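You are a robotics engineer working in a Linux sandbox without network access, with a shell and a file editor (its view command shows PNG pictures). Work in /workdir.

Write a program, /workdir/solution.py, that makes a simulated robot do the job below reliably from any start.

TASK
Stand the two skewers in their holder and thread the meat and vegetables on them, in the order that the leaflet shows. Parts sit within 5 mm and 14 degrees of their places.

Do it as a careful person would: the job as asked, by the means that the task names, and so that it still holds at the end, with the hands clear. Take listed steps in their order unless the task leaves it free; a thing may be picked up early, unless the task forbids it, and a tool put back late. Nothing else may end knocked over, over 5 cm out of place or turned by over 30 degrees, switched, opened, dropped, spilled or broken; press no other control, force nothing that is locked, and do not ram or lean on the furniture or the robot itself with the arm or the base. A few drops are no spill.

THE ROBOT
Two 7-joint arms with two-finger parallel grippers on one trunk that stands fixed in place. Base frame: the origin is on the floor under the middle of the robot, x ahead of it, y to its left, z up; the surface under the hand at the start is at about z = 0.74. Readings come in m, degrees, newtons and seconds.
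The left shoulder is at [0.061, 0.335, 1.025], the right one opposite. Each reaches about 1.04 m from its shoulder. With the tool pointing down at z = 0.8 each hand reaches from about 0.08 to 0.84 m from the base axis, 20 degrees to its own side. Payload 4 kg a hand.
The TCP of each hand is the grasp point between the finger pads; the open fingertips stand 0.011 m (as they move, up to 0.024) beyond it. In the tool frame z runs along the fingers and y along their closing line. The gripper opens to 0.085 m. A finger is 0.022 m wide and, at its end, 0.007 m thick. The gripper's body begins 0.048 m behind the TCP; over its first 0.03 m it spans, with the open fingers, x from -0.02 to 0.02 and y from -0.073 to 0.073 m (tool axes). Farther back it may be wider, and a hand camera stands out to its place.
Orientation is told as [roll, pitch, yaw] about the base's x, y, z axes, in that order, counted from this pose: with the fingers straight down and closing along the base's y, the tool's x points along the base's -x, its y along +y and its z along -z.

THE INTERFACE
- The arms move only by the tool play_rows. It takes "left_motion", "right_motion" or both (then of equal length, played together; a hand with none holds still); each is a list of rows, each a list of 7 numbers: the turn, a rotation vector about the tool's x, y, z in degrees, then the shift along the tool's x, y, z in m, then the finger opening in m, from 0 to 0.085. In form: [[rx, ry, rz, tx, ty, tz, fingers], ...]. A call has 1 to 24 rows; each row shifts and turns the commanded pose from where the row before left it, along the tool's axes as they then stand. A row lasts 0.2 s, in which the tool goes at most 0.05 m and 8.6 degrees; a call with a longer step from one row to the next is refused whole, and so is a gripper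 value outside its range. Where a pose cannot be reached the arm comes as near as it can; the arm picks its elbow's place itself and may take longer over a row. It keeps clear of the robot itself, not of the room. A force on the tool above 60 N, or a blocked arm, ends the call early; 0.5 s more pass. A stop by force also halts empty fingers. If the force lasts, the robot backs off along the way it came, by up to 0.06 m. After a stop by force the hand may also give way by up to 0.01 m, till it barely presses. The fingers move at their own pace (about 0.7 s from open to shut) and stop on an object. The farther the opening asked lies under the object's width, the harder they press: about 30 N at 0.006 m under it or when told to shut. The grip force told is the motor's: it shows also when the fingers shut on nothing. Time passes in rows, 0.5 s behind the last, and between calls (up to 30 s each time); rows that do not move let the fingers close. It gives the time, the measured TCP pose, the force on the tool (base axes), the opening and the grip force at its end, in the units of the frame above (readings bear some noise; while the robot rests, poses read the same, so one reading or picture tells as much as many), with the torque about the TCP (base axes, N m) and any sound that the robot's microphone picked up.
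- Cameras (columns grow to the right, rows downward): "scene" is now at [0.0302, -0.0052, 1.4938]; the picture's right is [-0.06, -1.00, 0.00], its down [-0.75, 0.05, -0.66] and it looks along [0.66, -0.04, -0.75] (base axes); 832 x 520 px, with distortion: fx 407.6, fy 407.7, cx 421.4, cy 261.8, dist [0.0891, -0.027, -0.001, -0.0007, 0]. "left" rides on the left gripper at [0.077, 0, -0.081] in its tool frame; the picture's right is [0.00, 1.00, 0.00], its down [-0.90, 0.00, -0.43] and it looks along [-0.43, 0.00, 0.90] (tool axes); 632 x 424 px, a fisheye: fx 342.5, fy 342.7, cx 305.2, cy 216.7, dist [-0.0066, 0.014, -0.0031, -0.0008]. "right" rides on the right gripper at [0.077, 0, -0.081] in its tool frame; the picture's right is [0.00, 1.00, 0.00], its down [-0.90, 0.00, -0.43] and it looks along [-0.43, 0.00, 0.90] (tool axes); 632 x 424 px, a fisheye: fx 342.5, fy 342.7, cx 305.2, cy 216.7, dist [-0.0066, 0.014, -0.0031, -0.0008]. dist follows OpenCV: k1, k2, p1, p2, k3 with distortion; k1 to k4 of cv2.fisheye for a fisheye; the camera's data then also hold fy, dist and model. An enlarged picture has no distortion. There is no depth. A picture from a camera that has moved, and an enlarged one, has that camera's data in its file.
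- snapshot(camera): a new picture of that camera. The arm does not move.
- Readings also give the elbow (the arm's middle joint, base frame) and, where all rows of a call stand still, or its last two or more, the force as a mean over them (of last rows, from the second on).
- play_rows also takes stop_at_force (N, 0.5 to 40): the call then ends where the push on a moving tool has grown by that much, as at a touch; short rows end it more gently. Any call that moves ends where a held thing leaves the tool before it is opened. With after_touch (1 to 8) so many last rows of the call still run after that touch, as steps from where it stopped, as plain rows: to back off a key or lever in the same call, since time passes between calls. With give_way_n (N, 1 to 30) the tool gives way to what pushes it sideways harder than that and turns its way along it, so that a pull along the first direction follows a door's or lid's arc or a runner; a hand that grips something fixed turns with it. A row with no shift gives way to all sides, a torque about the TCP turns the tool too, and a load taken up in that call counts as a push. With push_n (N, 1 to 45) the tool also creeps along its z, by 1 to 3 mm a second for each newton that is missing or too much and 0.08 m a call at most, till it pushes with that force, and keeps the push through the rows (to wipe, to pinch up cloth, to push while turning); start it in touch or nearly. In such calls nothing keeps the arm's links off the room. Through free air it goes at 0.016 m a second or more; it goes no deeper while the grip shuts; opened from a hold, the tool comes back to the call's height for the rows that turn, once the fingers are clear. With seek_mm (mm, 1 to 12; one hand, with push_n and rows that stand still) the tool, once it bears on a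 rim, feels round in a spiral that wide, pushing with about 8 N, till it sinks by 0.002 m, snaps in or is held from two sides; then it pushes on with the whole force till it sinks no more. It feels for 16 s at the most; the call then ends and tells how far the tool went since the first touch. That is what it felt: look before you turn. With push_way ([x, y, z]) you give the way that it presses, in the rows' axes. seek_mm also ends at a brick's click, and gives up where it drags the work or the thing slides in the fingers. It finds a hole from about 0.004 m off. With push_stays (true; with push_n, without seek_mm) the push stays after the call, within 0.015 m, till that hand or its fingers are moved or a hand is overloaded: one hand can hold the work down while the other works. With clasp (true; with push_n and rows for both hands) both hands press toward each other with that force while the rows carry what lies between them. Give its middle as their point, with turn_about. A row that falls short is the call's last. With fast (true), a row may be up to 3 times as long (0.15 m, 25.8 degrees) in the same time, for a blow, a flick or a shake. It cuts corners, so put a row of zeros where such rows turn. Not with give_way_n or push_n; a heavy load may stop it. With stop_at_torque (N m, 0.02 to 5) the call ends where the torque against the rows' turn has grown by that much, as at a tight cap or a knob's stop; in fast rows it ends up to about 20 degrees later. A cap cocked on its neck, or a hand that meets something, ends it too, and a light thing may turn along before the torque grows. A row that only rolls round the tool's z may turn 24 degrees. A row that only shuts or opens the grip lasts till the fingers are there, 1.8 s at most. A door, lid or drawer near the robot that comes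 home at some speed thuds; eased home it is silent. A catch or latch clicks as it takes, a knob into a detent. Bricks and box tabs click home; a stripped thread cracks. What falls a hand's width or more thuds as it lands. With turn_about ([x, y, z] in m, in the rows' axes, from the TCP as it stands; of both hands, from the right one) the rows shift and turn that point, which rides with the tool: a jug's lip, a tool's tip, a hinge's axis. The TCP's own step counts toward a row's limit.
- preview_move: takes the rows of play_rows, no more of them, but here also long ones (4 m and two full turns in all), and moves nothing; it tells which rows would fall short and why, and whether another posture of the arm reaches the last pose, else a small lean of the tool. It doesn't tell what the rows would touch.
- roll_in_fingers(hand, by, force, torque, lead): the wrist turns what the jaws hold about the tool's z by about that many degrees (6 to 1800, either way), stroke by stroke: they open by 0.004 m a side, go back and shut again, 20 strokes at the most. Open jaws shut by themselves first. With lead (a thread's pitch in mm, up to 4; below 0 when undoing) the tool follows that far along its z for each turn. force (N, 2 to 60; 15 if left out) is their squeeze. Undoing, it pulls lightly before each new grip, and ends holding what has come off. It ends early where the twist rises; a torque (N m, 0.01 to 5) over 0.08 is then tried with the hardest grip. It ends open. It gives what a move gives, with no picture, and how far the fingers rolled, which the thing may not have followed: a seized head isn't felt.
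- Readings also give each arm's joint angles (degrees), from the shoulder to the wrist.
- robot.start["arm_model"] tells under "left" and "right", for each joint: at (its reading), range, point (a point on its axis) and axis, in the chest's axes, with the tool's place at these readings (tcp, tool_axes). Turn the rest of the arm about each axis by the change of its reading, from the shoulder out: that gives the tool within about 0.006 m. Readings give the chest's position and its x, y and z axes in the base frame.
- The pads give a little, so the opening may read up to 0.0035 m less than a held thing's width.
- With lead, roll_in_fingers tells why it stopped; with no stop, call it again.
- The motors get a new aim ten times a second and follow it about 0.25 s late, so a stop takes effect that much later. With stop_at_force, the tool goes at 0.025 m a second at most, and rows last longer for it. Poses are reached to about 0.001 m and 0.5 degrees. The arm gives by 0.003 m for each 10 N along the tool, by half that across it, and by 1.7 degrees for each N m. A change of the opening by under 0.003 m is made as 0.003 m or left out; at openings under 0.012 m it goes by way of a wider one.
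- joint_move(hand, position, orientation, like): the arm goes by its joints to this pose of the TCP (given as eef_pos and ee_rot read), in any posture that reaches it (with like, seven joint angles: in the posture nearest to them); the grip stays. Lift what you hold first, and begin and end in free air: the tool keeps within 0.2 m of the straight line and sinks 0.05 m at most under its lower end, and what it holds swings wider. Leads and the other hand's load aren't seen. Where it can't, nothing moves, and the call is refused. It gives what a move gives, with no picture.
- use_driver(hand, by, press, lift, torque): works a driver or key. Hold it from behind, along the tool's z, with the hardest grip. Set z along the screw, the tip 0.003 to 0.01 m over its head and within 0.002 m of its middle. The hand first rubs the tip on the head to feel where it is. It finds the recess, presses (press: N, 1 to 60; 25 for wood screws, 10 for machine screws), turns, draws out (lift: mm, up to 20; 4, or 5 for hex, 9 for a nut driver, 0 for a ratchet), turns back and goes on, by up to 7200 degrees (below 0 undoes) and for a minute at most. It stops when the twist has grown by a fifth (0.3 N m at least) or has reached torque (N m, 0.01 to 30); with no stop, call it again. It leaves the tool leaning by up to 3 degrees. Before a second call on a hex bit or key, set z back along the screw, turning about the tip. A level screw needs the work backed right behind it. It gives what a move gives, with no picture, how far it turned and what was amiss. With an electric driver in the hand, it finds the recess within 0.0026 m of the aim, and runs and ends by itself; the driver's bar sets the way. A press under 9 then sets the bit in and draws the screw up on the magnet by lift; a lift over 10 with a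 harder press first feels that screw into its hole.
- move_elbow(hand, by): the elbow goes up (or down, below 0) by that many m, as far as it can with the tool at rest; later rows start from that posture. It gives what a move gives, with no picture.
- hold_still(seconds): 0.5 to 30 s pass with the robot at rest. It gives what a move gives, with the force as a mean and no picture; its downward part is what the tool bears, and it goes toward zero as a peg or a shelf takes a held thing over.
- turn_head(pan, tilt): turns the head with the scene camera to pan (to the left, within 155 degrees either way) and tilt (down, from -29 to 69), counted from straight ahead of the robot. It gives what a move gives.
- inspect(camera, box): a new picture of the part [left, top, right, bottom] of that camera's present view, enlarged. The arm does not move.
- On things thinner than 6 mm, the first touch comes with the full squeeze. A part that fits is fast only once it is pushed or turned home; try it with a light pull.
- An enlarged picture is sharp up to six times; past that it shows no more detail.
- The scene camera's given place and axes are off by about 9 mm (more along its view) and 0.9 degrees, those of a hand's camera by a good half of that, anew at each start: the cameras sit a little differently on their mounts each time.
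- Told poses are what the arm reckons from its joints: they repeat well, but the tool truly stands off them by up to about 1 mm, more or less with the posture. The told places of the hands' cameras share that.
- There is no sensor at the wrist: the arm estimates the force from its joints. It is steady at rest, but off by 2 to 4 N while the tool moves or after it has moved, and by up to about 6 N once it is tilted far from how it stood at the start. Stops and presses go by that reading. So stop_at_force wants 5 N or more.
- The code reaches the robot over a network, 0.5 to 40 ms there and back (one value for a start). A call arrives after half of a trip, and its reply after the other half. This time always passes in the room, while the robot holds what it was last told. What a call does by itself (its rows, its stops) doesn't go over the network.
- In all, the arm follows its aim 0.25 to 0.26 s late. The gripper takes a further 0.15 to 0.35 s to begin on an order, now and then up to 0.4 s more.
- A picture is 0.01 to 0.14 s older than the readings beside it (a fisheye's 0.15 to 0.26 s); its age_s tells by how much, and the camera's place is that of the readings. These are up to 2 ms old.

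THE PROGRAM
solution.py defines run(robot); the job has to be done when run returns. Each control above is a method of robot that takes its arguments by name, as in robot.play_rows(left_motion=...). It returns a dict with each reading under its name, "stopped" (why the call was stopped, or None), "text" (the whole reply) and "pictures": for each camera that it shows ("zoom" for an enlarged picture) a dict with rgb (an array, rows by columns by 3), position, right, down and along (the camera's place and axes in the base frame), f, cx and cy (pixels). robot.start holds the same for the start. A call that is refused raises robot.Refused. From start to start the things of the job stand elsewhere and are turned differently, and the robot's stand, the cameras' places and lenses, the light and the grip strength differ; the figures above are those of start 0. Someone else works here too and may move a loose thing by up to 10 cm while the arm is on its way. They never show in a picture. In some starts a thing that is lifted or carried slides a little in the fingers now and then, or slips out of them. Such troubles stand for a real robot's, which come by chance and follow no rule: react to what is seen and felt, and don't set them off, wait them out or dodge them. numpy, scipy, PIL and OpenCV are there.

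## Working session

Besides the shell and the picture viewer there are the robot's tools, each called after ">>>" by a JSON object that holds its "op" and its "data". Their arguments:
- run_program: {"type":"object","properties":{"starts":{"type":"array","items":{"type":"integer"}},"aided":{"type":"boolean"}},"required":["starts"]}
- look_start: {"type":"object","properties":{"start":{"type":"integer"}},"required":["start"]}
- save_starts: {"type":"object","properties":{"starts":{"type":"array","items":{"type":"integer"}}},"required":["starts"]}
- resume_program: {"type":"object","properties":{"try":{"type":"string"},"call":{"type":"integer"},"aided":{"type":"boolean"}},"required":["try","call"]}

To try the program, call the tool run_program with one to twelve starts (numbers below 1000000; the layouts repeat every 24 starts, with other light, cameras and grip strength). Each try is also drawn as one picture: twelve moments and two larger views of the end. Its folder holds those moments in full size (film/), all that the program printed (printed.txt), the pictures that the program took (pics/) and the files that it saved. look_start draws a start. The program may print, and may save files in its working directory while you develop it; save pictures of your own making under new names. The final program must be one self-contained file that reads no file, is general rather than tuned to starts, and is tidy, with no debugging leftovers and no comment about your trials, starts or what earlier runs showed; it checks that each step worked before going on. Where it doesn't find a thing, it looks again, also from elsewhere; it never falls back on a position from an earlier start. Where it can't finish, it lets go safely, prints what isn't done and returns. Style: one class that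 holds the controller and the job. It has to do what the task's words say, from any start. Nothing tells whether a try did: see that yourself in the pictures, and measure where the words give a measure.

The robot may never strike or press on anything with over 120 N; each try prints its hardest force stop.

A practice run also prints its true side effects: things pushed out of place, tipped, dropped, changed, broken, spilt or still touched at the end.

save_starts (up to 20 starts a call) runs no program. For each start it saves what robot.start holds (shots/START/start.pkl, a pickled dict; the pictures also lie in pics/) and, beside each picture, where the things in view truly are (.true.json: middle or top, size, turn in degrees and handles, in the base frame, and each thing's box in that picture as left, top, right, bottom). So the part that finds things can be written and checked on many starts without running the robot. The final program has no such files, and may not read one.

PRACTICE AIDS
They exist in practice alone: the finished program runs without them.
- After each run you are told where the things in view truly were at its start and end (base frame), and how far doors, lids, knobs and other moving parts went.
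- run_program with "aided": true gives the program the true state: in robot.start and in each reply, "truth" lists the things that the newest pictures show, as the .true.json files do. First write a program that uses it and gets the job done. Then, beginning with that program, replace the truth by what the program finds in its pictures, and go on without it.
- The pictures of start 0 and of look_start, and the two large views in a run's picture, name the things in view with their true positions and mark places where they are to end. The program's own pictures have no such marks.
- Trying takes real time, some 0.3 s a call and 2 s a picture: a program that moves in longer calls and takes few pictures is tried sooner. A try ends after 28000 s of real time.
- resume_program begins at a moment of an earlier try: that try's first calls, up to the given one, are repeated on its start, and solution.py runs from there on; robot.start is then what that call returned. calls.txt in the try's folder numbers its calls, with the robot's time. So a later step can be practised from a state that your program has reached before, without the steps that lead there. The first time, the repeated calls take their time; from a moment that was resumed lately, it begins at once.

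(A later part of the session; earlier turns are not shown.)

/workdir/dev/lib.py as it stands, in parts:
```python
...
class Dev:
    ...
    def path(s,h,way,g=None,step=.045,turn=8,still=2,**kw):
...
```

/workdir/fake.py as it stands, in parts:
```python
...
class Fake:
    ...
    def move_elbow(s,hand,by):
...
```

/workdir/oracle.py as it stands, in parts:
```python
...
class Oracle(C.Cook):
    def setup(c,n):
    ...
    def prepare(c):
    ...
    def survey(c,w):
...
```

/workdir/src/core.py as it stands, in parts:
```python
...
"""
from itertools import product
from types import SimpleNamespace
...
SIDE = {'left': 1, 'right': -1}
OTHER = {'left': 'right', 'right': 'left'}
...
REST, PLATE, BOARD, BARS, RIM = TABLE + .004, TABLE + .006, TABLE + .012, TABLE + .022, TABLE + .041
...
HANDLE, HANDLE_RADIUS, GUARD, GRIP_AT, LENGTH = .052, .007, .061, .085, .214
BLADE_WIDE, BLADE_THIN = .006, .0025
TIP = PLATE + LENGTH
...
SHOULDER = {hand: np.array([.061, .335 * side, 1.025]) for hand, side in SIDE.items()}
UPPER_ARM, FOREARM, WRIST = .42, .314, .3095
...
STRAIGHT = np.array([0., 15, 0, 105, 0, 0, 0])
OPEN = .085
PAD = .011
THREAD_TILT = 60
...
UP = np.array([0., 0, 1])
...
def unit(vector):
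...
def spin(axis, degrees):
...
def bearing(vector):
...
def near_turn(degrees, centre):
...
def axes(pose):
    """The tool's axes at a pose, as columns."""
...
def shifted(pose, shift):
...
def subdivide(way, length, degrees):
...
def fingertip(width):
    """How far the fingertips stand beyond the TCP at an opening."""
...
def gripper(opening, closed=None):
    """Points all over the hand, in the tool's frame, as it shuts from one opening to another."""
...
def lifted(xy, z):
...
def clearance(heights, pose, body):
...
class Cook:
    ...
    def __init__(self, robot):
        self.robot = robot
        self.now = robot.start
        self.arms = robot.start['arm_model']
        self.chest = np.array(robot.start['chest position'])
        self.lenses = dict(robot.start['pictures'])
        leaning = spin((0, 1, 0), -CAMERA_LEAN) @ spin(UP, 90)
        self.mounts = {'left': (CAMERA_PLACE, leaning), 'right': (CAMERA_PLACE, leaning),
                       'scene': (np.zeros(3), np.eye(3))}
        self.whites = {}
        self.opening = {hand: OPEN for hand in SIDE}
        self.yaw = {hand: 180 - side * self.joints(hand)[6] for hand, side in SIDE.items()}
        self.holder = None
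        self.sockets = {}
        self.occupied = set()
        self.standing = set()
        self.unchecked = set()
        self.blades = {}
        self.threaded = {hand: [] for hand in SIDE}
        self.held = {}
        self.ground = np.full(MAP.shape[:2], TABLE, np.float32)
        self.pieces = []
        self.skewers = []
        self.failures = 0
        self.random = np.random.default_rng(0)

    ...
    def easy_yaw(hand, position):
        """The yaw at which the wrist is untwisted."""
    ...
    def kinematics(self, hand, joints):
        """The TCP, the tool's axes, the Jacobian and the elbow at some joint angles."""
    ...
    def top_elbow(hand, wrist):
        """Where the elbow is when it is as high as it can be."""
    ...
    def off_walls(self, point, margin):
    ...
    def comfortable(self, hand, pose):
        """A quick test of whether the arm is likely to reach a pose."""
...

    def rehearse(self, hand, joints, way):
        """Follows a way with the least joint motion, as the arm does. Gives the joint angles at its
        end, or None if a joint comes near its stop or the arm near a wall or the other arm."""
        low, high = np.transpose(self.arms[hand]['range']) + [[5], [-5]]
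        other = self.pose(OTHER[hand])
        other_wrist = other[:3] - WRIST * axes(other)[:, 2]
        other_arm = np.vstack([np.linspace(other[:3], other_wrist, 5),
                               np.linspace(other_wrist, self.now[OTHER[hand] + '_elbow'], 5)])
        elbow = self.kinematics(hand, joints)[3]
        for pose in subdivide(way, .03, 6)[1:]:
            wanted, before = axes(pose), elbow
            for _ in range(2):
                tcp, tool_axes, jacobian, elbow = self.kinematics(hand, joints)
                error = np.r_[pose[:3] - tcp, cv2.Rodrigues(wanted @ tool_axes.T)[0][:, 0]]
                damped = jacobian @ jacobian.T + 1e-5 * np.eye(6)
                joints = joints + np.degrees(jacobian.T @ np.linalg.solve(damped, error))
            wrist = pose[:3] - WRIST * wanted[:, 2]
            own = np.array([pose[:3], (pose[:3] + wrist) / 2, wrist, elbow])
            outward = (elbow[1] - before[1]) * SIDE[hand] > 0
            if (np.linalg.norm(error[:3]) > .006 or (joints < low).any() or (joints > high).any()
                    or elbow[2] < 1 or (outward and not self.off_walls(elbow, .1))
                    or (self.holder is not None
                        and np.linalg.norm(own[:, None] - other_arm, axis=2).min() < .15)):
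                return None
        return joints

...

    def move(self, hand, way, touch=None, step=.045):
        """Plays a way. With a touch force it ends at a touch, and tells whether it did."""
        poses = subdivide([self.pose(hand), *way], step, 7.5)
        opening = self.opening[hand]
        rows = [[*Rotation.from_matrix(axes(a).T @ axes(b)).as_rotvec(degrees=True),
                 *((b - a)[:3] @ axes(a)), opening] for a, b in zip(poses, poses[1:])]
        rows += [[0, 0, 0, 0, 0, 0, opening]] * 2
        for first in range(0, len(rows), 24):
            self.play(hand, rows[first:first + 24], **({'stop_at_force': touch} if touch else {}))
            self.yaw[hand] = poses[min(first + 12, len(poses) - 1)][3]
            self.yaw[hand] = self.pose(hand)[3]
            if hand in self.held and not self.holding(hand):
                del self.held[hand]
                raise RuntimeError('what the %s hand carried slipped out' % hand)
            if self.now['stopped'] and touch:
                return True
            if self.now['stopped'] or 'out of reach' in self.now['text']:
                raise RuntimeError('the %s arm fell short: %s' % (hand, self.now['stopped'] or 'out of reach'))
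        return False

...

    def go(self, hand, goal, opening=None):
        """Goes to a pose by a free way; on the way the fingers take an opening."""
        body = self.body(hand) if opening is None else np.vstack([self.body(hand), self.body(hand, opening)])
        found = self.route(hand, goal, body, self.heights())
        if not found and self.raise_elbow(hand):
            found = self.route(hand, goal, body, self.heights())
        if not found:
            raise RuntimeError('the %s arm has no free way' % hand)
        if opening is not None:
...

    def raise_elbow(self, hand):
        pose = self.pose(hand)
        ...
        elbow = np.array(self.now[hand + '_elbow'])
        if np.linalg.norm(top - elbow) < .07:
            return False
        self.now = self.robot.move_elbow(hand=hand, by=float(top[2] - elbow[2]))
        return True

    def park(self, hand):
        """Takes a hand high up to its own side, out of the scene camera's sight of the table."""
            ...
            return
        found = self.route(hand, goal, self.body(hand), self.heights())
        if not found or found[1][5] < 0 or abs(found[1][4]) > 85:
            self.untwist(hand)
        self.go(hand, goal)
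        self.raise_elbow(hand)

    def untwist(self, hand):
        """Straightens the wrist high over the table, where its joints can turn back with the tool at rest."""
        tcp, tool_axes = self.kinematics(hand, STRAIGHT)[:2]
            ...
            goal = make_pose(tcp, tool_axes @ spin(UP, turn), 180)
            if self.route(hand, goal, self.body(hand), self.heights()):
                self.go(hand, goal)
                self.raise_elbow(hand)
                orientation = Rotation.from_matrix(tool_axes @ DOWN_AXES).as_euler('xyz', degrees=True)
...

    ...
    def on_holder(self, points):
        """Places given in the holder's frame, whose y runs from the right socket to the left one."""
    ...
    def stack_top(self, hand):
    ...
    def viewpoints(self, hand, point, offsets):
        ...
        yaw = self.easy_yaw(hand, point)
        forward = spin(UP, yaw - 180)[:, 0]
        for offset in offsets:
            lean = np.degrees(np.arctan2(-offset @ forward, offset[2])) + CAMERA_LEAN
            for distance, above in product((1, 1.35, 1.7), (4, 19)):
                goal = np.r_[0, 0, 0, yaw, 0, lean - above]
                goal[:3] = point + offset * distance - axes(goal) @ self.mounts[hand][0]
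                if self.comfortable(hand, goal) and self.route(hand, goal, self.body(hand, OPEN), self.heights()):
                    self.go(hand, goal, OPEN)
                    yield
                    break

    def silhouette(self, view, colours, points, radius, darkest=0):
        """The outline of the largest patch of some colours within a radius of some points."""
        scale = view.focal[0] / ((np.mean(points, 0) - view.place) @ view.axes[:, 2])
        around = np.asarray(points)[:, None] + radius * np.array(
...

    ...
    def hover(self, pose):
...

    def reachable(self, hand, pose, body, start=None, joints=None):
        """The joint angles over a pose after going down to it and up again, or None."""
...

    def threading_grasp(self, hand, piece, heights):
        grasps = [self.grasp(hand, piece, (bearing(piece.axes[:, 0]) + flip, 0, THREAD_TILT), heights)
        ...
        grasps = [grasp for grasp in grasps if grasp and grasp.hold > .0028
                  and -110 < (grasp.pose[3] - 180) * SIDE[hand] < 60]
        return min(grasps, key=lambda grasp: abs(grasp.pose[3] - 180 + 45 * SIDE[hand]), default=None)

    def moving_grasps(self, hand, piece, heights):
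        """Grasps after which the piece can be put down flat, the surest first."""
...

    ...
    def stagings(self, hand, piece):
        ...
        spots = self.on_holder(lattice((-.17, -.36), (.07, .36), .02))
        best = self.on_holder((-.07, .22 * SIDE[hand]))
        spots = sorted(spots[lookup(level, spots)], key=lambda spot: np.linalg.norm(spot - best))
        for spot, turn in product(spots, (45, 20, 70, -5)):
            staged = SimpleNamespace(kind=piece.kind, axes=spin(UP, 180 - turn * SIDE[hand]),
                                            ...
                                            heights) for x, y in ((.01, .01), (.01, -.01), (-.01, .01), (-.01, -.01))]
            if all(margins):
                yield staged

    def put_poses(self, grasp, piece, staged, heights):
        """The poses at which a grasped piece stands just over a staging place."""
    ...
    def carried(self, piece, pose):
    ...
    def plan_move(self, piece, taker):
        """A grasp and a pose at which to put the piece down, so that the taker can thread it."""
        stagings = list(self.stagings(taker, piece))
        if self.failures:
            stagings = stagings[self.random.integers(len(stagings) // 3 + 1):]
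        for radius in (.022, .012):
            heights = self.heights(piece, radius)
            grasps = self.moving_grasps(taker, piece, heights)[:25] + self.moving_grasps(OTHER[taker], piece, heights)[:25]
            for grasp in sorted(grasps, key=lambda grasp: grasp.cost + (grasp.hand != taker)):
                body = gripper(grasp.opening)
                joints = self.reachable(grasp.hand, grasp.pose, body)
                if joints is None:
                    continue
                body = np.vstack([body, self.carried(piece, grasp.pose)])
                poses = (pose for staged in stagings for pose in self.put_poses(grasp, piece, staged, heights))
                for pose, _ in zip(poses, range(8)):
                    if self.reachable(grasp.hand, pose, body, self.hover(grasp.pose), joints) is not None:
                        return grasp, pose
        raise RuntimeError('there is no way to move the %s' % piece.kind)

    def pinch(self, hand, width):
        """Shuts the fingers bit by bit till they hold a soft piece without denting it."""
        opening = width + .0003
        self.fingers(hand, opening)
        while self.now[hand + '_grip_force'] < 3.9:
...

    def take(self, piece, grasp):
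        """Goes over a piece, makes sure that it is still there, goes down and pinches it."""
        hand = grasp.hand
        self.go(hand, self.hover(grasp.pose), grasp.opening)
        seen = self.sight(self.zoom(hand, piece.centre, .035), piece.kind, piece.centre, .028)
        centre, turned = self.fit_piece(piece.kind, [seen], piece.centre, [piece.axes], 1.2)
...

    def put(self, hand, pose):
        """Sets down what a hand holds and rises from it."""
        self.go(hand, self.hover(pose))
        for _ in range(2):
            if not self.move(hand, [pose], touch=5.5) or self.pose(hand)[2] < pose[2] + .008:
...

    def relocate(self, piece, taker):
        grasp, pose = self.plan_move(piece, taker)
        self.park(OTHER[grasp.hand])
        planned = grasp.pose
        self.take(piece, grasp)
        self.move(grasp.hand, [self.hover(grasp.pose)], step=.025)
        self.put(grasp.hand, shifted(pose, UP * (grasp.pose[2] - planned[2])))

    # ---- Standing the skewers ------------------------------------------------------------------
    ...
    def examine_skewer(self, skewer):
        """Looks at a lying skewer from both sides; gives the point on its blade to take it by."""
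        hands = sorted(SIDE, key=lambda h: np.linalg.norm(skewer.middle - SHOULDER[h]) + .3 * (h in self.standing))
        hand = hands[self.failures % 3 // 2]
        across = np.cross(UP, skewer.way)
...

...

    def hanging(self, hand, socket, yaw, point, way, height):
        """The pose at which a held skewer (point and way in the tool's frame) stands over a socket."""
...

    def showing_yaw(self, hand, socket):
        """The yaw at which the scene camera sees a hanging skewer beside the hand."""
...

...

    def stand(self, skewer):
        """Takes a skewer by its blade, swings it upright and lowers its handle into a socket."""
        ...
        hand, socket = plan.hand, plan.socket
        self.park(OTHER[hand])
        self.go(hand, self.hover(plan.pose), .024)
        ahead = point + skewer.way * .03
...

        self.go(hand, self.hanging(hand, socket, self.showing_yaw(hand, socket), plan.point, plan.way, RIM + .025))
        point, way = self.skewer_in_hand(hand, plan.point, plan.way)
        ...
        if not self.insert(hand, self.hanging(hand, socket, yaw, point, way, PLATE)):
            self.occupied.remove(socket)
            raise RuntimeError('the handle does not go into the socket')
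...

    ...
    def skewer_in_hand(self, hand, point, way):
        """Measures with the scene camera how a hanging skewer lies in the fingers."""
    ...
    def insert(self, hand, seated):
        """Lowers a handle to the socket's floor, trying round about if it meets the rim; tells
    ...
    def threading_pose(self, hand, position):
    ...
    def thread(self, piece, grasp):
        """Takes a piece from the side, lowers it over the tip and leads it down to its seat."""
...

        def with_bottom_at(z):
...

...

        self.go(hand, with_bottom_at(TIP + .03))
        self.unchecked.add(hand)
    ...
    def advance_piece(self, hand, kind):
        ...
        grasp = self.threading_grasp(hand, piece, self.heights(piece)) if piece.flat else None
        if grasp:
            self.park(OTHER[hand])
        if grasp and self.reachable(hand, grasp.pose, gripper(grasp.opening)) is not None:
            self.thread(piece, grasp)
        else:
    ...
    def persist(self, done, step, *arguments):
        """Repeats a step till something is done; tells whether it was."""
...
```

```bash
cd /workdir && cat > ed.py <<'E'
class Ed:
    def __init__(e,p='/workdir/src/core.py'): e.p=p; e.s=open(p).read()
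    def rep(e,a,b,new):
        assert e.s.count(a)==1,(e.s.count(a),a)
        i=e.s.index(a); j=e.s.index(b,i+1); e.s=e.s[:i]+new+e.s[j:]
    def sub(e,a,b):
        assert e.s.count(a)==1,(e.s.count(a),a); e.s=e.s.replace(a,b)
    def __enter__(e): return e
    def __exit__(e,t,*a):
        if t is None:
            import ast; ast.parse(e.s); open(e.p,'w').write(e.s)
E
python3 - <<'E'
from ed import Ed
with Ed() as e:
    e.rep("    def rehearse(self","    def move(self",'''    def rehearse(self, hand, joints, way, raising=False):
        """Follows a way with the least joint motion, as the arm does, if need be raising the elbow at
        each of its poses. Gives the joint angles at the end, or None if a joint comes near its stop
        or the arm near a wall or the other arm."""
        low, high = np.transpose(self.arms[hand]['range']) + [[6], [-6]]
        other = self.pose(OTHER[hand])
        other_wrist = other[:3] - WRIST * axes(other)[:, 2]
        other_arm = np.vstack([np.linspace(other[:3], other_wrist, 5),
                               np.linspace(other_wrist, self.now[OTHER[hand] + '_elbow'], 5)])
        steps = []
        for a, b in zip(way[:1] + way, way):
            steps += [(pose, False) for pose in subdivide([a, b], .03, 6)[1:]] + [(b, True)] * 50 * raising
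        elbow, swinging = self.kinematics(hand, joints)[3], False
        for pose, may_swing in steps:
            wanted, before = axes(pose), elbow
            wrist = pose[:3] - WRIST * wanted[:, 2]
            rise = self.top_elbow(hand, wrist) - elbow
            swinging = may_swing and np.linalg.norm(rise) > (.04 if swinging else ELBOW_PLAY)
            if may_swing and not swinging:
                continue
            for swing in (swinging, False):
                tcp, tool_axes, jacobian, elbow = self.kinematics(hand, joints)
                inverse = np.linalg.solve(jacobian @ jacobian.T + 1e-5 * np.eye(6), jacobian).T
                error = np.r_[pose[:3] - tcp, cv2.Rodrigues(wanted @ tool_axes.T)[0][:, 0]]
                joints = joints + np.degrees(inverse @ error)
                if swing:
                    gain = np.r_[np.cross(jacobian[3:, :3].T, elbow - SHOULDER[hand]) @ rise, np.zeros(4)]
                    joints = joints + 5 * unit(gain - inverse @ jacobian @ gain)
            own = np.array([pose[:3], (pose[:3] + wrist) / 2, wrist, elbow])
            outward = (elbow[1] - before[1]) * SIDE[hand] > .001
            if (np.linalg.norm(error[:3]) > .006 or (joints < low).any() or (joints > high).any()
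                    or elbow[2] < 1 or (outward and not self.off_walls(elbow, .11))
                    or (self.holder is not None
                        and np.linalg.norm(own[:, None] - other_arm, axis=2).min() < .15)):
                return None
        return joints

    def ways(self, hand, start, goal, detours):
        """Ways between two poses: straight, over what is in between, then with detours."""
        def at(pose, z):
            return shifted(pose, UP * max(0, z - pose[2]))

        yield [start, goal]
        for z in (.86, .94, 1.02):
            if z > goal[2]:
                yield [start, at(goal, z), goal]
            if z > start[2]:
                yield [start, at(start, z), goal]
            if z > max(start[2], goal[2]):
                yield [start, at(start, z), at(goal, z), goal]
        random = np.random.default_rng(0)
        for count in range(detours):
            z = (.9, 1.03)[count % 2]
            via = at((start + goal) / 2, z) + random.normal(0, (.04, .06, .01, 30, 0, 0))
            via[[0, 5]] = min(via[0], .64), random.uniform(0, 65)
            yield [start, at(start, z), via, at(goal, z), goal] if count % 4 > 1 else [start, via, goal]

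    def route(self, hand, goal, body, then=(), after=None, detours=4):
        """A free way to a pose from which the arm can go on through some further poses, or None.
        It starts where the arm is, or else where another route ends."""
        start, joints = (after.end, after.joints) if after else (self.pose(hand), self.joints(hand))
        heights = self.heights(after and after.taken)
        least = min(.01, clearance(heights, start, body) - .001)
        for way in self.ways(hand, start, goal, detours) if clearance(heights, goal, body) > .01 else ():
            if any(clearance(heights, pose, body) < (least if np.linalg.norm((pose - start)[:3]) < .07 else .01)
                   for pose in subdivide(way, .015, 5)):
                continue
            for raising, poses in ((False, way), (True, subdivide(way, .3, 40))):
                reached = self.rehearse(hand, joints, poses, raising)
                reached = None if reached is None else self.rehearse(hand, reached, [goal, *then])
                if reached is not None:
                    return SimpleNamespace(way=poses[1:], raising=raising, joints=reached, end=[goal, *then][-1], taken=None)
        return None

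''')
    e.rep("    def go(self, hand","    def raise_elbow",'''    def go(self, hand, goal, opening=None, then=()):
        """Goes to a pose by a free way; on the way the fingers take an opening."""
        body = self.body(hand) if opening is None else np.vstack([self.body(hand), self.body(hand, opening)])
        route = self.route(hand, goal, body, then, detours=40)
        if not route:
            raise RuntimeError('the %s arm has no free way' % hand)
        if opening is not None:
            self.opening[hand] = opening
        if route.raising:
            for pose in route.way:
                self.raise_elbow(hand)
                self.move(hand, [pose])
            self.raise_elbow(hand)
        else:
            self.move(hand, route.way)

''')
    e.sub("""        if np.linalg.norm(top - elbow) < .07:
            return False
        self.now = self.robot.move_elbow(hand=hand, by=float(top[2] - elbow[2]))
        return True
""","""        if np.linalg.norm(top - elbow) > ELBOW_PLAY:
            self.now = self.robot.move_elbow(hand=hand, by=float(top[2] - elbow[2]))
""")
    e.sub("OPEN = .085\n","ELBOW_PLAY = .07\nOPEN = .085\n")
    e.sub("""        found = self.route(hand, goal, self.body(hand), self.heights())
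        if not found or found[1][5] < 0 or abs(found[1][4]) > 85:""","""        route = self.route(hand, goal, self.body(hand))
        if not route or route.joints[5] < 0 or abs(route.joints[4]) > 85:""")
    e.sub("            if self.route(hand, goal, self.body(hand), self.heights()):\n                self.go(hand, goal)\n                self.raise_elbow","            if self.route(hand, goal, self.body(hand), detours=12):\n                self.go(hand, goal)\n                self.raise_elbow")
    e.s=e.s.replace("self.route(hand, goal, self.body(hand), self.heights())","self.route(hand, goal, self.body(hand))")
    e.rep("        forward = spin(UP, yaw - 180)[:, 0]","    def silhouette",'''        for offset in offsets:
            ahead, aside, up = offset @ spin(UP, yaw - 180)
            aimed = (np.degrees(np.arctan2(aside, up)), np.degrees(np.arctan2(-ahead, np.hypot(aside, up))) + 9)
            level = (0, np.degrees(np.arctan2(-ahead, up)) + 22)
            for distance, lean in product((1, 1.35, 1.7), (aimed, level)):
                goal = np.r_[0, 0, 0, yaw, lean]
                goal[:3] = point + offset * distance - axes(goal) @ self.mounts[hand][0]
                if self.comfortable(hand, goal) and self.route(hand, goal, self.body(hand, OPEN)):
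                    self.go(hand, goal, OPEN)
                    yield
                    break

''')
    e.rep("    def reachable(self","    def threading_grasp",'''    def dip(self, hand, pose, body, after=None, taken=None):
        """A route over a pose, down to it and up again, or None."""
        route = self.route(hand, self.hover(pose), body, [pose, self.hover(pose)], after)
        if route:
            route.taken = taken
        return route

''')
    e.rep("        return min(grasps, key=lambda grasp: abs(grasp.pose[3]","    def moving_grasps",'''        return min(grasps, key=lambda grasp: abs(grasp.pose[3] - 180 + 70 * SIDE[hand]), default=None)

    def can_thread(self, piece, grasp, after=None):
        """Whether the arm can take a piece by a grasp and lead it down its skewer."""
        hand, body = grasp.hand, gripper(grasp.opening)
        route = self.dip(hand, grasp.pose, body, after, piece)
        top, seat = (self.threading_pose(hand, lifted(self.sockets[hand], z)) for z in (TIP + .05, PLATE + GUARD + .02))
        return route and self.route(hand, top, np.vstack([body, self.carried(piece, grasp.pose)]), [seat], route)

''')
    e.sub("and -110 < (grasp.pose[3] - 180) * SIDE[hand] < 60]","and -140 < (grasp.pose[3] - 180) * SIDE[hand] < 50]")
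    e.sub("product(spots, (45, 20, 70, -5))","product(spots, (70, 45, 95, 20))")
    e.rep("        stagings = list(self.stagings(taker, piece))","    def pinch",'''        stagings = list(self.stagings(taker, piece))
        stagings = stagings[self.random.integers(len(stagings) // 3 + 1) * bool(self.failures):]
        parked = SimpleNamespace(end=self.parking(taker), joints=self.parked[taker], taken=piece)
        verdicts = {}
        for radius in (.022, .012):
            heights = self.heights(piece, radius)
            grasps = self.moving_grasps(taker, piece, heights)[:25] + self.moving_grasps(OTHER[taker], piece, heights)[:25]
            for grasp in sorted(grasps, key=lambda grasp: grasp.cost + (grasp.hand != taker)):
                body = gripper(grasp.opening)
                route = self.dip(grasp.hand, grasp.pose, body, taken=piece)
                body = np.vstack([body, self.carried(piece, grasp.pose)])
                poses = ((index, pose) for index, staged in enumerate(stagings) if verdicts.get(index, True)
                         for pose in self.put_poses(grasp, piece, staged, heights))
                for index, pose in islice(poses, 10 if route else 0):
                    if self.dip(grasp.hand, pose, body, route):
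                        staged = stagings[index]
                        verdicts[index] = self.can_thread(piece, staged.grasp, parked)
                        if verdicts[index]:
                            return grasp, pose
        raise RuntimeError('there is no way to move the %s' % piece.kind)

''')
    e.sub("""            if all(margins):
                yield staged""","""            if all(margins):
                staged.grasp = margins[0]
                yield staged""")
    e.sub("from itertools import product","from itertools import islice, product")
    e.rep("    def park(self, hand):","        route = self.route(hand, goal, self.body(hand))\n        if not route or",'''    def parking(self, hand):
        """A pose high up on the hand's own side, out of the scene camera's sight of the table."""
        y = .32 * SIDE[hand] if self.holder is None else self.holder[1] + .43 * SIDE[hand]
        return np.array([.67, y, 1.05, 180, 0, 22])

    def park(self, hand):
        goal = self.parking(hand)
        if np.linalg.norm((self.pose(hand) - goal)[:3]) < .01:
            return
''')
    e.sub("""        self.go(hand, goal)
        self.raise_elbow(hand)

    def untwist""","""        self.go(hand, goal)
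        self.raise_elbow(hand)
        self.parked[hand] = self.joints(hand)

    def untwist""")
    e.sub("        self.holder = None\n","        self.parked = {}\n        self.holder = None\n")
    e.sub("""        other = self.pose(OTHER[hand])
        other_wrist = other[:3] - WRIST * axes(other)[:, 2]
        other_arm = np.vstack([np.linspace(other[:3], other_wrist, 5),
                               np.linspace(other_wrist, self.now[OTHER[hand] + '_elbow'], 5)])
""","""        other = self.parking(OTHER[hand])
        other_wrist = other[:3] - WRIST * axes(other)[:, 2]
        other_arm = np.vstack([np.linspace(other[:3], other_wrist, 5),
                               np.linspace(other_wrist, self.top_elbow(OTHER[hand], other_wrist), 5)])
""")
    e.sub("or the arm near a wall or the other arm.","or the arm near a wall or the parked other arm.")
    e.sub("self.go(hand, self.hover(grasp.pose), grasp.opening)","self.go(hand, self.hover(grasp.pose), grasp.opening, [grasp.pose])")
    e.sub("        self.go(hand, self.hover(pose))\n","        self.go(hand, self.hover(pose), then=[pose])\n")
    e.rep("    def showing_yaw","    def stand(self",'''    def inserting(self, hand, socket, point, way, by_edges=True):
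        """The poses over a socket and in it at which the blade's wide side lies along the holder."""
        yaw = 180 + self.holder[2] - (0 if by_edges else 90 * SIDE[hand])
        return [self.hanging(socket, yaw, point, way, height) for height in (RIM + .02, PLATE)]

    def plan_skewer(self, skewer, point):
        """Chooses hand, socket and grasp, and a pose at which the scene camera sees the hanging skewer."""
        heights = self.heights(skewer)
        sockets = [socket for socket in ('right', 'left') if socket not in self.standing]
        jobs = [(socket, socket) for socket in sockets] + [(OTHER[socket], socket) for socket in sockets]
        for (hand, socket), (tilt, depth) in product(jobs, ((-20, .008), (-20, .005), (-10, .004), (-3, .003))):
            yaw = near_turn(bearing(skewer.way) + 180, self.easy_yaw(hand, point))
            pose = np.r_[point, yaw, 0, tilt]
            pose[:3] -= axes(pose)[:, 2] * (fingertip(BLADE_WIDE) - depth)
            if not self.comfortable(hand, pose) or clearance(heights, pose, gripper(.024, BLADE_WIDE)) < .0015:
                continue
            held_at, way = (point - pose[:3]) @ axes(pose), skewer.way @ axes(pose)
            along = held_at + np.outer(np.arange(-GRIP_AT, LENGTH - GRIP_AT, .012), way)
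            points = (along[:, None] + .008 * np.vstack([np.eye(3), -np.eye(3)])).reshape(-1, 3)
            route = self.dip(hand, pose, gripper(.024), taken=skewer)
            then = self.inserting(hand, socket, held_at, way)
            for aside in (-60, 60) if route else ():
                shown = self.hanging(socket, 180 + bearing(self.sockets[socket]) + aside, held_at, way, RIM + .025)
                if self.route(hand, shown, np.vstack([gripper(BLADE_WIDE), points]), then, route):
                    return SimpleNamespace(hand=hand, socket=socket, pose=pose, shown=shown, then=then,
                                           point=held_at, way=way, points=points)
        raise RuntimeError('there is no way to take the skewer')

''')
    e.sub("def hanging(self, hand, socket,","def hanging(self, socket,")
    e.sub("self.go(hand, self.hover(plan.pose), .024)","self.go(hand, self.hover(plan.pose), .024, [plan.pose])")
    e.rep("        self.go(hand, self.hanging(hand, socket, self.showing_yaw","            self.occupied.remove(socket)",'''        self.go(hand, plan.shown, then=plan.then)
        point, way = self.skewer_in_hand(hand, plan.point, plan.way)
        by_edges = self.now[hand + '_grip_width'] > (BLADE_WIDE + BLADE_THIN) / 2
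        over, seated = self.inserting(hand, socket, point, way, by_edges)
        self.go(hand, over, then=[seated])
        self.occupied.add(socket)
        if not self.insert(hand, seated):
''')
    e.sub("self.go(hand, with_bottom_at(TIP + .03))","self.go(hand, with_bottom_at(TIP + .03), then=[with_bottom_at(self.stack_top(hand))])")
    e.sub("""        if grasp:
            self.park(OTHER[hand])
        if grasp and self.reachable(hand, grasp.pose, gripper(grasp.opening)) is not None:
            self.thread(piece, grasp)""","""        if grasp and self.can_thread(piece, grasp):
            self.thread(piece, grasp)""")
    e.sub("        self.park(OTHER[grasp.hand])\n","")
    e.sub("        self.park(OTHER[hand])\n        self.go(hand, self.hover(plan.pose)","        self.park(OTHER[hand])\n        self.go(hand, self.hover(plan.pose)")
    e.sub("        hand = grasp.hand\n        self.go(hand, self.hover(grasp.pose)","        hand = grasp.hand\n        self.park(OTHER[hand])\n        self.go(hand, self.hover(grasp.pose)")
    e.sub("""        best = self.on_holder((-.07, .22 * SIDE[hand]))
        pieces = sorted(""","""        best = self.laid.get(kind, self.on_holder((-.07, .22 * SIDE[hand])))
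        pieces = sorted(""")
    e.sub("        self.pieces = []\n        self.skewers = []\n","        self.pieces = []\n        self.laid = {}\n        self.skewers = []\n")
    e.sub("        self.put(grasp.hand, shifted(pose, UP * (grasp.pose[2] - planned[2])))\n","        self.put(grasp.hand, pose)\n        self.laid[piece.kind] = pose[:2]\n")
    e.sub("        planned = grasp.pose\n","")
    e.sub("        self.take(piece, grasp)\n        pose = self.pose(hand)\n","        self.take(piece, grasp)\n        self.laid.pop(kind, None)\n        pose = self.pose(hand)\n")
    e.sub("hands = sorted(SIDE, key=lambda h: np.linalg.norm(skewer.middle - SHOULDER[h]) + .3 * (h in self.standing))\n        hand = hands[self.failures % 3 // 2]","hands = ('left', 'right') if 'right' in self.standing else ('right', 'left')\n        hand = hands[self.failures % 2]")
E
python3 - <<'E'
import sys; sys.path.insert(0,'/workdir/src'); import core as C, numpy as np
# aimed roll sign check: camera at +y offset must look toward -y
g=np.r_[0,0,0,180,25,9]; print(C.axes(g)[:,2])
E
(timeout 550 python3 oracle.py 1 2 3 | uniq -c) & timeout 550 python3 oracle.py 7 0 17 | uniq -c; wait
```

```text
[ 0.15643447 -0.41741513 -0.89514963]
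     10 there is no way to take the skewer
      1 Not done: only 1 of the skewers stand, and no food is threaded
      1 1 y0 -0.05 t 199 real 28 moves 3 jm 0 hits []
     10 there is no way to take the skewer
      1 Not done: only 1 of the skewers stand, and no food is threaded
      1 2 y0 -0.15 t 220 real 22 moves 3 jm 0 hits []
     14 the left arm has no free way
      2 there is no way to move the lamb
      1 Not done: only 1 of the skewers stand, and no food is threaded
      1 3 y0 -0.1 t 195 real 18 moves 4 jm 0 hits []
     10 there is no way to take the skewer
      1 Not done: only 1 of the skewers stand, and no food is threaded
      1 7 y0 -0.2 t 253 real 41 moves 4 jm 0 hits []
     10 there is no way to take the skewer
      1 Not done: only 1 of the skewers stand, and no food is threaded
      1 0 y0 -0.1 t 254 real 25 moves 4 jm 0 hits []
     10 there is no way to take the skewer
      1 Not done: only 1 of the skewers stand, and no food is threaded
      1 17 y0 -0.2 t 212 real 19 moves 2 jm 0 hits []
```

```bash
cd /workdir && cat > t2.py <<'E'
from oracle import *
import inspect
n=int(sys.argv[1])
f=Fake(n); c=Oracle(f); c.setup(n); c.prepare(); c.T=[]; 
c.persist(lambda: len(c.standing)>=1,c.advance_skewer); print('\n'.join(c.log[-12:])); print(c.standing)
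c.survey(0); sk=c.skewers[0]; pt=c.examine_skewer(sk)
orig=c.rehearse
def reh(hand,joints,way,raising=False):
    fr={}
    def tr(frame,ev,arg):
        if frame.f_code.co_name=='rehearse':
            def loc(frame,ev,arg):
                if ev=='return': fr.update(frame.f_locals)
                return loc
            return loc
    sys.settrace(tr); r=orig(hand,joints,way,raising); sys.settrace(None)
    print('  ',hand[0],len(way),raising,'OK' if r is not None else 'FAIL',np.round(fr['pose']*[1e3,1e3,1e3,1,1,1]).astype(int),np.round(fr['joints']).astype(int),'el',fr['elbow'],'err %.4f'%np.linalg.norm(fr['error'][:3]),'oth %.2f'%np.linalg.norm(fr['own'][:, None] - fr['other_arm'], axis=2).min())
    return r
c.rehearse=reh
try: print(c.plan_skewer(sk,pt))
except RuntimeError as e: print(e)
E
python3 t2.py 1 | cut -c1-170 | head -60
```

```text
14 l 1 [ 670  380 1050  180    0   22] [-3 27  6 75 -6 57  9] ey 0.34
16 r 1 [ 670 -480 1050  180    0   22] [-13  29   7  71 -12  60  23] ey -0.38
19 r 1 [591 -37 872 212 -11  -9] [23 58 -3 47 -8 86  9] ey -0.20
21 r 1 [518 -37 834 212  11  27] [ 57  36  23 114   9   7 -15] ey -0.12
25 r 1 [604 -37 820  90   0 -20] [ 33  52  27  77 -49  59 -79] ey -0.15
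27 r 1 [604 -37 775  90   0 -20] [ 32  55  25  78 -51  55 -75] ey -0.15
29 r 1 [604 -37 820  90   0 -20] [ 33  52  27  77 -49  59 -79] ey -0.15
35 r 1 [ 710 -122  897  231    0   70] [ -8  52  -9 102  67 -51 -22] ey -0.38
37 r 1 [ 704 -110  892  180    0   70] [ 31  50  -1 113 -37 -56  12] ey -0.17
38 r 1 [ 704 -110  880  180    0   70] [ 31  51  -1 112 -36 -57  11] ey -0.17
40 r 1 [ 704 -110  833  180    0   70] [ 31  58  -1 111 -34 -61   7] ey -0.15
42 r 1 [ 634 -110  845  180    0   70] [ 35  55  -3 122 -38 -70   4] ey -0.13
{'right'}
   l 2 False OK [556 -37 820  90   0 -20] [ 40  66 -11  40  24  89  40] el [0.357 0.086 1.196] err 0.0018 oth 0.35
   l 3 False OK [556 -37 820  90   0 -20] [ 40  66 -11  40  24  89  40] el [0.357 0.086 1.196] err 0.0004 oth 0.35
   l 2 False OK [712  23 897 121   0  70] [-28  80 -70  93   3  -2  77] el [0.418 0.535 1.108] err 0.0055 oth 0.53
   l 3 False OK [704  10 837 180   0  70] [  8  82 -62  98 -28 -91  59] el [0.473 0.282 1.089] err 0.0008 oth 0.53
namespace(hand='left', socket='left', pose=array([  0.556,  -0.037,   0.775,  90.   ,   0.   , -20.   ]), shown=array([  0.712,   0.023,   0.897, 120.796,   0.   ,  70.  
       [-0.08 ,  0.008,  0.046],
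       [-0.08 ,  0.   ,  0.054],
       [-0.088,  0.   ,  0.046],
       [-0.08 , -0.008,  0.046],
       [-0.08 ,  0.   ,  0.038],
       [-0.061,  0.   ,  0.042],
       [-0.069,  0.008,  0.042],
       [-0.069,  0.   ,  0.05 ],
       [-0.077,  0.   ,  0.042],
       [-0.069, -0.008,  0.042],
       [-0.069,  0.   ,  0.034],
       [-0.049,  0.   ,  0.038],
       [-0.057,  0.008,  0.038],
       [-0.057,  0.   ,  0.046],
       [-0.065,  0.   ,  0.038],
       [-0.057, -0.008,  0.038],
       [-0.057,  0.   ,  0.03 ],
       [-0.038,  0.   ,  0.033],
       [-0.046,  0.008,  0.033],
       [-0.046,  0.   ,  0.041],
       [-0.054,  0.   ,  0.033],
       [-0.046, -0.008,  0.033],
       [-0.046,  0.   ,  0.025],
       [-0.027,  0.   ,  0.029],
       [-0.035,  0.008,  0.029],
       [-0.035,  0.   ,  0.037],
       [-0.043,  0.   ,  0.029],
       [-0.035, -0.008,  0.029],
       [-0.035,  0.   ,  0.021],
       [-0.015,  0.   ,  0.025],
       [-0.023,  0.008,  0.025],
       [-0.023,  0.   ,  0.033],
       [-0.031,  0.   ,  0.025],
       [-0.023, -0.008,  0.025],
       [-0.023,  0.   ,  0.017],
       [-0.004,  0.   ,  0.021],
       [-0.012,  0.008,  0.021],
       [-0.012,  0.   ,  0.029],
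       [-0.02 ,  0.   ,  0.021],
       [-0.012, -0.008,  0.021],
       [-0.012,  0.   ,  0.013],
       [ 0.007,  0.   ,  0.017],
```

```bash
cd /workdir && python3 - <<'E'
from ed import Ed
with Ed() as e:
    e.sub("for swing in (swinging, False):","for swing in (swinging, False, False):")
    e.sub("if (np.linalg.norm(error[:3]) > .006 or","if (np.linalg.norm(error[:3]) > .003 or")
E
cat > dbg.py <<'E'
import sys,numpy as np
def trace(c):
    orig=c.rehearse
    def reh(hand,joints,way,raising=False):
        fr={}
        def tr(frame,ev,arg):
            if frame.f_code.co_name=='rehearse':
                def loc(frame,ev,arg):
                    if ev=='return': fr.update(frame.f_locals)
                    return loc
                return loc
        sys.settrace(tr); r=orig(hand,joints,way,raising); sys.settrace(None)
        print('  ',hand[0],len(way),int(raising),'OK' if r is not None else 'FAIL',np.round(fr['pose']*[1e3,1e3,1e3,1,1,1]).astype(int),np.round(fr['joints']).astype(int),'el',np.round(fr['elbow'],2),'err %.4f'%np.linalg.norm(fr['error'][:3]),'oth %.2f'%np.linalg.norm(fr['own'][:, None] - fr['other_arm'], axis=2).min())
        return r
    c.rehearse=reh
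E
sed -i 's/c.T=\[\]; //; /^orig=/,/^c.rehearse=reh/d; s/^try: print(c.plan_skewer(sk,pt))/from dbg import trace; trace(c)\ntry: c.plan_skewer(sk,pt)/' t2.py; python3 t2.py 1 | cut -c1-170 | head -50
```

```text
76 l 1 [ 642 -327  813  160    0   45] [ 71  78  51  41 -27  35 -34] ey -0.06
80 l 1 [ 670  380 1050  180    0   22] [ 16  29  37  76 -26  60  23] ey 0.28
85 r 1 [591 -37 872 212 -11  -9] [ 19  58 -13  46   1  86   5] ey -0.22
87 r 1 [518 -37 834 212  11  27] [ 54  36  20 113  23   8 -29] ey -0.13
91 r 1 [604 -37 820  90   0 -20] [ 27  50  16  77 -39  55 -84] ey -0.19
92 r 1 [604 -37 775  90   0 -20] [ 26  54  14  78 -41  50 -81] ey -0.18
94 r 1 [604 -37 820  90   0 -20] [ 27  50  16  77 -39  55 -84] ey -0.19
100 r 1 [ 710 -122  897  231    0   70] [  4  52   9 102  63 -62 -29] ey -0.31
103 r 1 [ 704 -110  892  180    0   70] [ 43  50  16 113 -34 -49   0] ey -0.11
104 r 1 [ 704 -110  880  180    0   70] [ 42  52  15 113 -34 -50  -1] ey -0.11
105 r 1 [ 704 -110  833  180    0   70] [ 42  59  14 111 -33 -55  -5] ey -0.09
107 r 1 [ 634 -110  845  180    0   70] [ 47  56  12 123 -37 -62  -7] ey -0.08
{'right'}
   l 2 0 OK [556 -37 820  90   0 -20] [47 66 13 41  3 87 49] el [0.32 0.05 1.2 ] err 0.0000 oth 0.35
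   l 3 0 OK [556 -37 820  90   0 -20] [47 66 13 41  3 87 49] el [0.32 0.05 1.2 ] err 0.0000 oth 0.35
   l 2 0 OK [712  23 897 121   0  70] [-29  81 -71  93 -42  -2 122] el [0.42 0.54 1.1 ] err 0.0001 oth 0.53
   l 3 0 FAIL [710  19 895 139   0  70] [-25  97 -91 105 -26 -43 116] el [0.43 0.52 0.98] err 0.0001 oth 0.52
   l 4 1 OK [712  23 897 121   0  70] [ -1  55 -13  94  71 -46 -27] el [0.41 0.34 1.27] err 0.0000 oth 0.53
   l 3 0 OK [704  10 837 180   0  70] [ 44  60   3  99 -50 -53  15] el [0.33 0.08 1.24] err 0.0000 oth 0.50
```

```bash
cd /workdir && python3 - <<'E'
from ed import Ed
with Ed() as e:
    e.rep("            for raising, poses in ((False, way)","        return None\n\n    def move",'''            for raising in (False, True):
                poses, further = (subdivide(part, .3, 40) if raising else part for part in (way, [goal, *then]))
                reached = self.rehearse(hand, joints, poses + further[1:], raising)
                if reached is not None:
                    return SimpleNamespace(way=poses[1:], raising=raising, joints=reached, end=further[-1], taken=None)
''')
E
(timeout 550 python3 oracle.py 1 2 3 | uniq -c) & timeout 550 python3 oracle.py 7 0 17 | uniq -c; wait
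```

```text
      1 Both skewers stand and are threaded.
      1 1 y0 -0.05 t 644 real 24 moves 8 jm 5 hits []
     10 there is no way to take the skewer
      1 Not done: only 1 of the skewers stand, and no food is threaded
      1 2 y0 -0.15 t 212 real 26 moves 3 jm 0 hits []
     14 the left arm has no free way
      2 there is no way to move the lamb
      1 Not done: only 1 of the skewers stand, and no food is threaded
      1 3 y0 -0.1 t 185 real 19 moves 4 jm 0 hits []
     10 there is no way to take the skewer
      1 Not done: only 1 of the skewers stand, and no food is threaded
      1 7 y0 -0.2 t 225 real 25 moves 4 jm 0 hits []
      7 the left arm has no free way
      1 there is no way to move the lamb
      7 the left arm has no free way
      1 there is no way to move the lamb
      1 Not done: only 1 of the skewers stand, and no food is threaded
      1 0 y0 -0.1 t 256 real 21 moves 7 jm 0 hits []
     10 there is no way to take the skewer
      1 Not done: only 1 of the skewers stand, and no food is threaded
      1 17 y0 -0.2 t 197 real 23 moves 2 jm 0 hits []
```

```bash
cd /workdir && python3 t2.py 2 | cut -c1-170 | sed -n 8,40p; tail -8 v/sim3.txt; echo; tail -8 v/sim0.txt
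```

```text
102 r 1 [ 709 -221  897  224    0   70] [ 10  55  34 107  58 -80 -35] ey -0.27
104 r 1 [ 704 -210  892  180    0   70] [ 42  52  33 122 -11 -53 -25] ey -0.11
105 r 1 [ 704 -210  880  180    0   70] [ 41  54  32 122 -11 -54 -25] ey -0.11
106 r 1 [ 704 -210  833  180    0   70] [ 41  62  31 120 -14 -59 -27] ey -0.09
109 r 1 [ 634 -210  845  180    0   70] [ 45  60  30 132 -17 -68 -28] ey -0.08
{'right'}
   l 4 0 OK [ 556 -132  826   90    0   -3] [44 65  2 37  0 80 46] el [0.34 0.07 1.2 ] err 0.0000 oth 0.44
   l 4 0 FAIL [682 -82 880 109   0  70] [-16  81 -66  83 -29   9 109] el [0.46 0.45 1.1 ] err 0.0000 oth 0.53
   l 7 1 FAIL [709 -73 891 124   0  87] [  11   66   -9   93 -135   66  172] el [0.44 0.26 1.2 ] err 0.0000 oth 0.53
   l 5 0 FAIL [682 -82 886 109   0  70] [-16  79 -65  83 -32   9 111] el [0.45 0.45 1.11] err 0.0001 oth 0.52
   l 8 1 FAIL [709 -73 891 124   0  87] [  11   66  -10   93 -135   65  172] el [0.44 0.26 1.2 ] err 0.0000 oth 0.53
   l 5 0 FAIL [692 -78 926 110   0  76] [-19  82 -72  84 -32   8 114] el [0.45 0.47 1.09] err 0.0000 oth 0.52
   l 8 1 FAIL [709 -73 891 124   0  87] [  10   66  -12   93 -135   64  173] el [0.44 0.27 1.19] err 0.0000 oth 0.53
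   l 5 0 FAIL [692 -78 898 110   0  76] [-19  85 -71  84 -37   8 121] el [0.45 0.47 1.07] err 0.0001 oth 0.53
   l 8 1 FAIL [709 -73 891 124   0  87] [  11   66  -10   93 -135   65  172] el [0.44 0.26 1.2 ] err 0.0000 oth 0.53
   l 6 0 FAIL [692 -78 940 110   0  76] [-18  79 -69  84 -42   9 121] el [0.45 0.47 1.11] err 0.0001 oth 0.51
   l 9 1 FAIL [709 -73 891 124   0  87] [  11   66  -10   93 -135   65  172] el [0.44 0.26 1.2 ] err 0.0000 oth 0.53
   l 5 0 FAIL [692 -78 996 110   0  76] [-18  71 -68  84 -41  12 112] el [0.43 0.46 1.17] err 0.0000 oth 0.51
   l 8 1 FAIL [709 -73 891 124   0  87] [  10   66  -11   93 -135   65  172] el [0.44 0.27 1.19] err 0.0000 oth 0.53
   l 5 0 FAIL [ 556 -132  992   90    0   -3] [ 44  69   3  -1   0 115  47] el [0.33 0.08 1.22] err 0.0130 oth 0.39
   l 8 1 FAIL [ 556 -132  992   90    0   -3] [ 44  69   3  -1   0 115  47] el [0.33 0.08 1.22] err 0.0130 oth 0.39
   l 6 0 FAIL [ 556 -132  992   90    0   -3] [ 44  69   3  -1   0 115  47] el [0.33 0.08 1.22] err 0.0130 oth 0.39
   l 9 1 FAIL [ 556 -132  992   90    0   -3] [ 44  69   3  -1   0 115  47] el [0.33 0.08 1.22] err 0.0130 oth 0.39
   l 5 0 FAIL [687 -83 897 110   0  71] [-16  80 -67  84 -31   7 110] el [0.45 0.46 1.1 ] err 0.0001 oth 0.52
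   l 8 1 FAIL [710 -72 892 118   0  87] [   4   69  -18   88 -122   59  169] el [0.45 0.31 1.18] err 0.0001 oth 0.53
   l 5 0 FAIL [ 592 -137  908   87    0   -1] [ 41  75   2  -1  -1 106  52] el [0.37 0.07 1.15] err 0.0012 oth 0.43
   l 8 1 FAIL [ 592 -137  908   87    0   -1] [ 41  75   2  -1  -1 106  52] el [0.37 0.07 1.15] err 0.0012 oth 0.43
   l 7 0 FAIL [695 -80 899 110   0  76] [-18  85 -71  83 -33   8 118] el [0.45 0.47 1.07] err 0.0001 oth 0.52
   l 10 1 FAIL [709 -73 891 124   0  87] [  10   67  -12   93 -135   64  173] el [0.44 0.27 1.19] err 0.0000 oth 0.53
   l 7 0 FAIL [ 556 -132  972   90    0   -3] [ 44  68   3   4   0 110  47] el [0.34 0.06 1.19] err 0.0006 oth 0.40
   l 9 1 FAIL [ 556 -132  972   90    0   -3] [ 44  68   3   4   0 110  47] el [0.34 0.06 1.19] err 0.0006 oth 0.40
   r 4 0 OK [ 556 -137  820   90    0  -20] [  4  43 -10  93 -20  42 -86] el [ 0.35 -0.32  1.33] err 0.0000 oth 0.49
   r 4 0 FAIL [684 -87 882 109   0  53] [  45   79   26   19   25  101 -106] el [ 0.36 -0.04  1.1 ] err 0.0000 oth 0.15
165 l 1 [556 -82 827  90   0  -3] [ 27  64 -40  50  38  78  32] ey 0.16
169 l 1 [ 670  330 1050  180    0   22] [-18  29 -30  75  19  58 -13] ey 0.40
172 l 1 [492  -7 821 140  14  32] [  8  41 -28 116  26  -3 -16] ey 0.30
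174 l 1 [490 -85 854 140 -25   0] [ 55  54  -3  63  28  73 -27] ey 0.06
177 l 1 [ 670  330 1050  180    0   22] [-2 26 -4 76  2 56 -1] ey 0.34
180 l 1 [511  -2 832 140  23  23] [  0  46 -33 101 -13  22  25] ey 0.34
182 l 1 [475 -67 842 140 -26  13] [ 74  47  26  88  15  43 -24] ey 0.04
185 l 1 [ 670  330 1050  180    0   22] [ 13  27  22  76 -14  57  10] ey 0.29
237 l 1 [710 -21 992 117   0  87] [-28  92 -87  90  35   0  57] ey 0.53
241 l 1 [556 -82 827  90   0  -3] [ 27  64 -39  50  38  78  32] ey 0.16
242 l 1 [556 -82 782  90   0  -3] [ 27  67 -38  52  39  73  31] ey 0.16
244 l 1 [556 -82 827  90   0  -3] [ 27  64 -39  50  38  78  32] ey 0.16
247 l 1 [ 670  330 1050  180    0   22] [-18  29 -30  75  19  58 -13] ey 0.40
250 l 1 [513  -7 833 140  24  22] [ -6  52 -47  99  16  25   0] ey 0.37
253 l 1 [475 -70 841 140 -26  14] [ 60  45   1  88  39  48 -42] ey 0.08
256 l 1 [ 670  330 1050  180    0   22] [-3 27 -5 75  3 56 -2] ey 0.35
```

```bash
cd /workdir && python3 - <<'E'
from ed import Ed
with Ed() as e:
    e.sub("hands = ('left', 'right') if 'right' in self.standing else ('right', 'left')\n        hand = hands[self.failures % 2]","hand = self.skewer_hands(skewer)[self.failures % 3 // 2]")
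    e.sub("    def examine_skewer(self",'''    @staticmethod
    def skewer_hands(skewer):
        """The hands, first the one that reaches a skewer best, leaning toward its tip."""
        return sorted(SIDE, key=lambda hand: np.linalg.norm(skewer.middle + skewer.way * .2 - SHOULDER[hand]))

    def examine_skewer(self''')
    e.sub("""        sockets = [socket for socket in ('right', 'left') if socket not in self.standing]
        jobs = [(socket, socket) for socket in sockets] + [(OTHER[socket], socket) for socket in sockets]
""","""        jobs = [(hand, socket) for hand in self.skewer_hands(skewer) for socket in (OTHER[hand], hand)
                if socket not in self.standing]
""")
E
cat > all.sh <<'E'
#!/bin/bash
export OMP_NUM_THREADS=1 OPENBLAS_NUM_THREADS=1
printf "%s\n" "$@" | xargs -P2 -I{} sh -c 'timeout 400 python3 oracle.py {} 2>&1 | grep -v "^Both" | uniq -c | tail -8 | cut -c1-200 > v/res{}.txt'
for n in "$@"; do cat v/res$n.txt; done
E
chmod +x all.sh; time ./all.sh 0 1 2 3 4 5 6 7 8 9 10 11 17 19
```

```text
      1 0 y0 -0.1 t 730 real 22 moves 12 jm 4 hits []
      1 1 y0 -0.05 t 635 real 21 moves 8 jm 4 hits []
     10 there is no way to move the pepper
      1 Not done: not threaded: {'left': ('pepper', 'lamb'), 'right': ('tomato', 'chicken')}
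      1 2 y0 -0.15 t 541 real 28 moves 7 jm 1 hits []
      2 the right arm has no free way
      1 3 y0 -0.1 t 658 real 32 moves 9 jm 5 hits []
     10 there is no way to move the onion
      1 Not done: not threaded: {'left': ('onion', 'lamb', 'pepper', 'lamb'), 'right': ('pepper', 'chicken', 'tomato', 'chicken')}
      1 4 y0 -0.1 t 338 real 13 moves 4 jm 1 hits []
      1 5 y0 -0.05 t 650 real 24 moves 9 jm 5 hits []
     10 there is no way to move the pepper
      1 Not done: not threaded: {'left': ('pepper', 'lamb'), 'right': ('tomato', 'chicken')}
      1 6 y0 -0.1 t 510 real 21 moves 5 jm 3 hits []
     11 the right arm has no free way
      1 Not done: not threaded: {'left': ('onion', 'lamb', 'pepper', 'lamb'), 'right': ('chicken', 'pepper', 'chicken', 'tomato', 'chicken')}
      1 7 y0 -0.2 t 216 real 13 moves 4 jm 1 hits [('right', array([-21.,  86., -53.,   1.,  -6., 109.,  97.])), ('right', array([-18.,  88., -55.,  -6.,  -5., 113.,  97.]))]
      1 8 y0 -0.1 t 584 real 15 moves 6 jm 5 hits []
      1 9 y0 -0.05 t 642 real 20 moves 7 jm 6 hits []
      1 10 y0 -0.1 t 687 real 24 moves 9 jm 6 hits []
      1 11 y0 -0.1 t 618 real 21 moves 7 jm 3 hits []
     11 the right arm has no free way
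      1 Not done: not threaded: {'left': ('onion', 'lamb', 'pepper', 'lamb'), 'right': ('chicken', 'pepper', 'chicken', 'tomato', 'chicken')}
      1 17 y0 -0.2 t 220 real 15 moves 3 jm 1 hits [('right', array([-19.,  89., -36.,  -6., -24., 113.,  96.])), ('right', array([-18.,  90., -37.,  -9., -23., 115.,  95.]))]
      1 19 y0 -0.1 t 655 real 20 moves 9 jm 4 hits []
real	2m37.577s
user	4m54.742s
sys	0m0.903s
```

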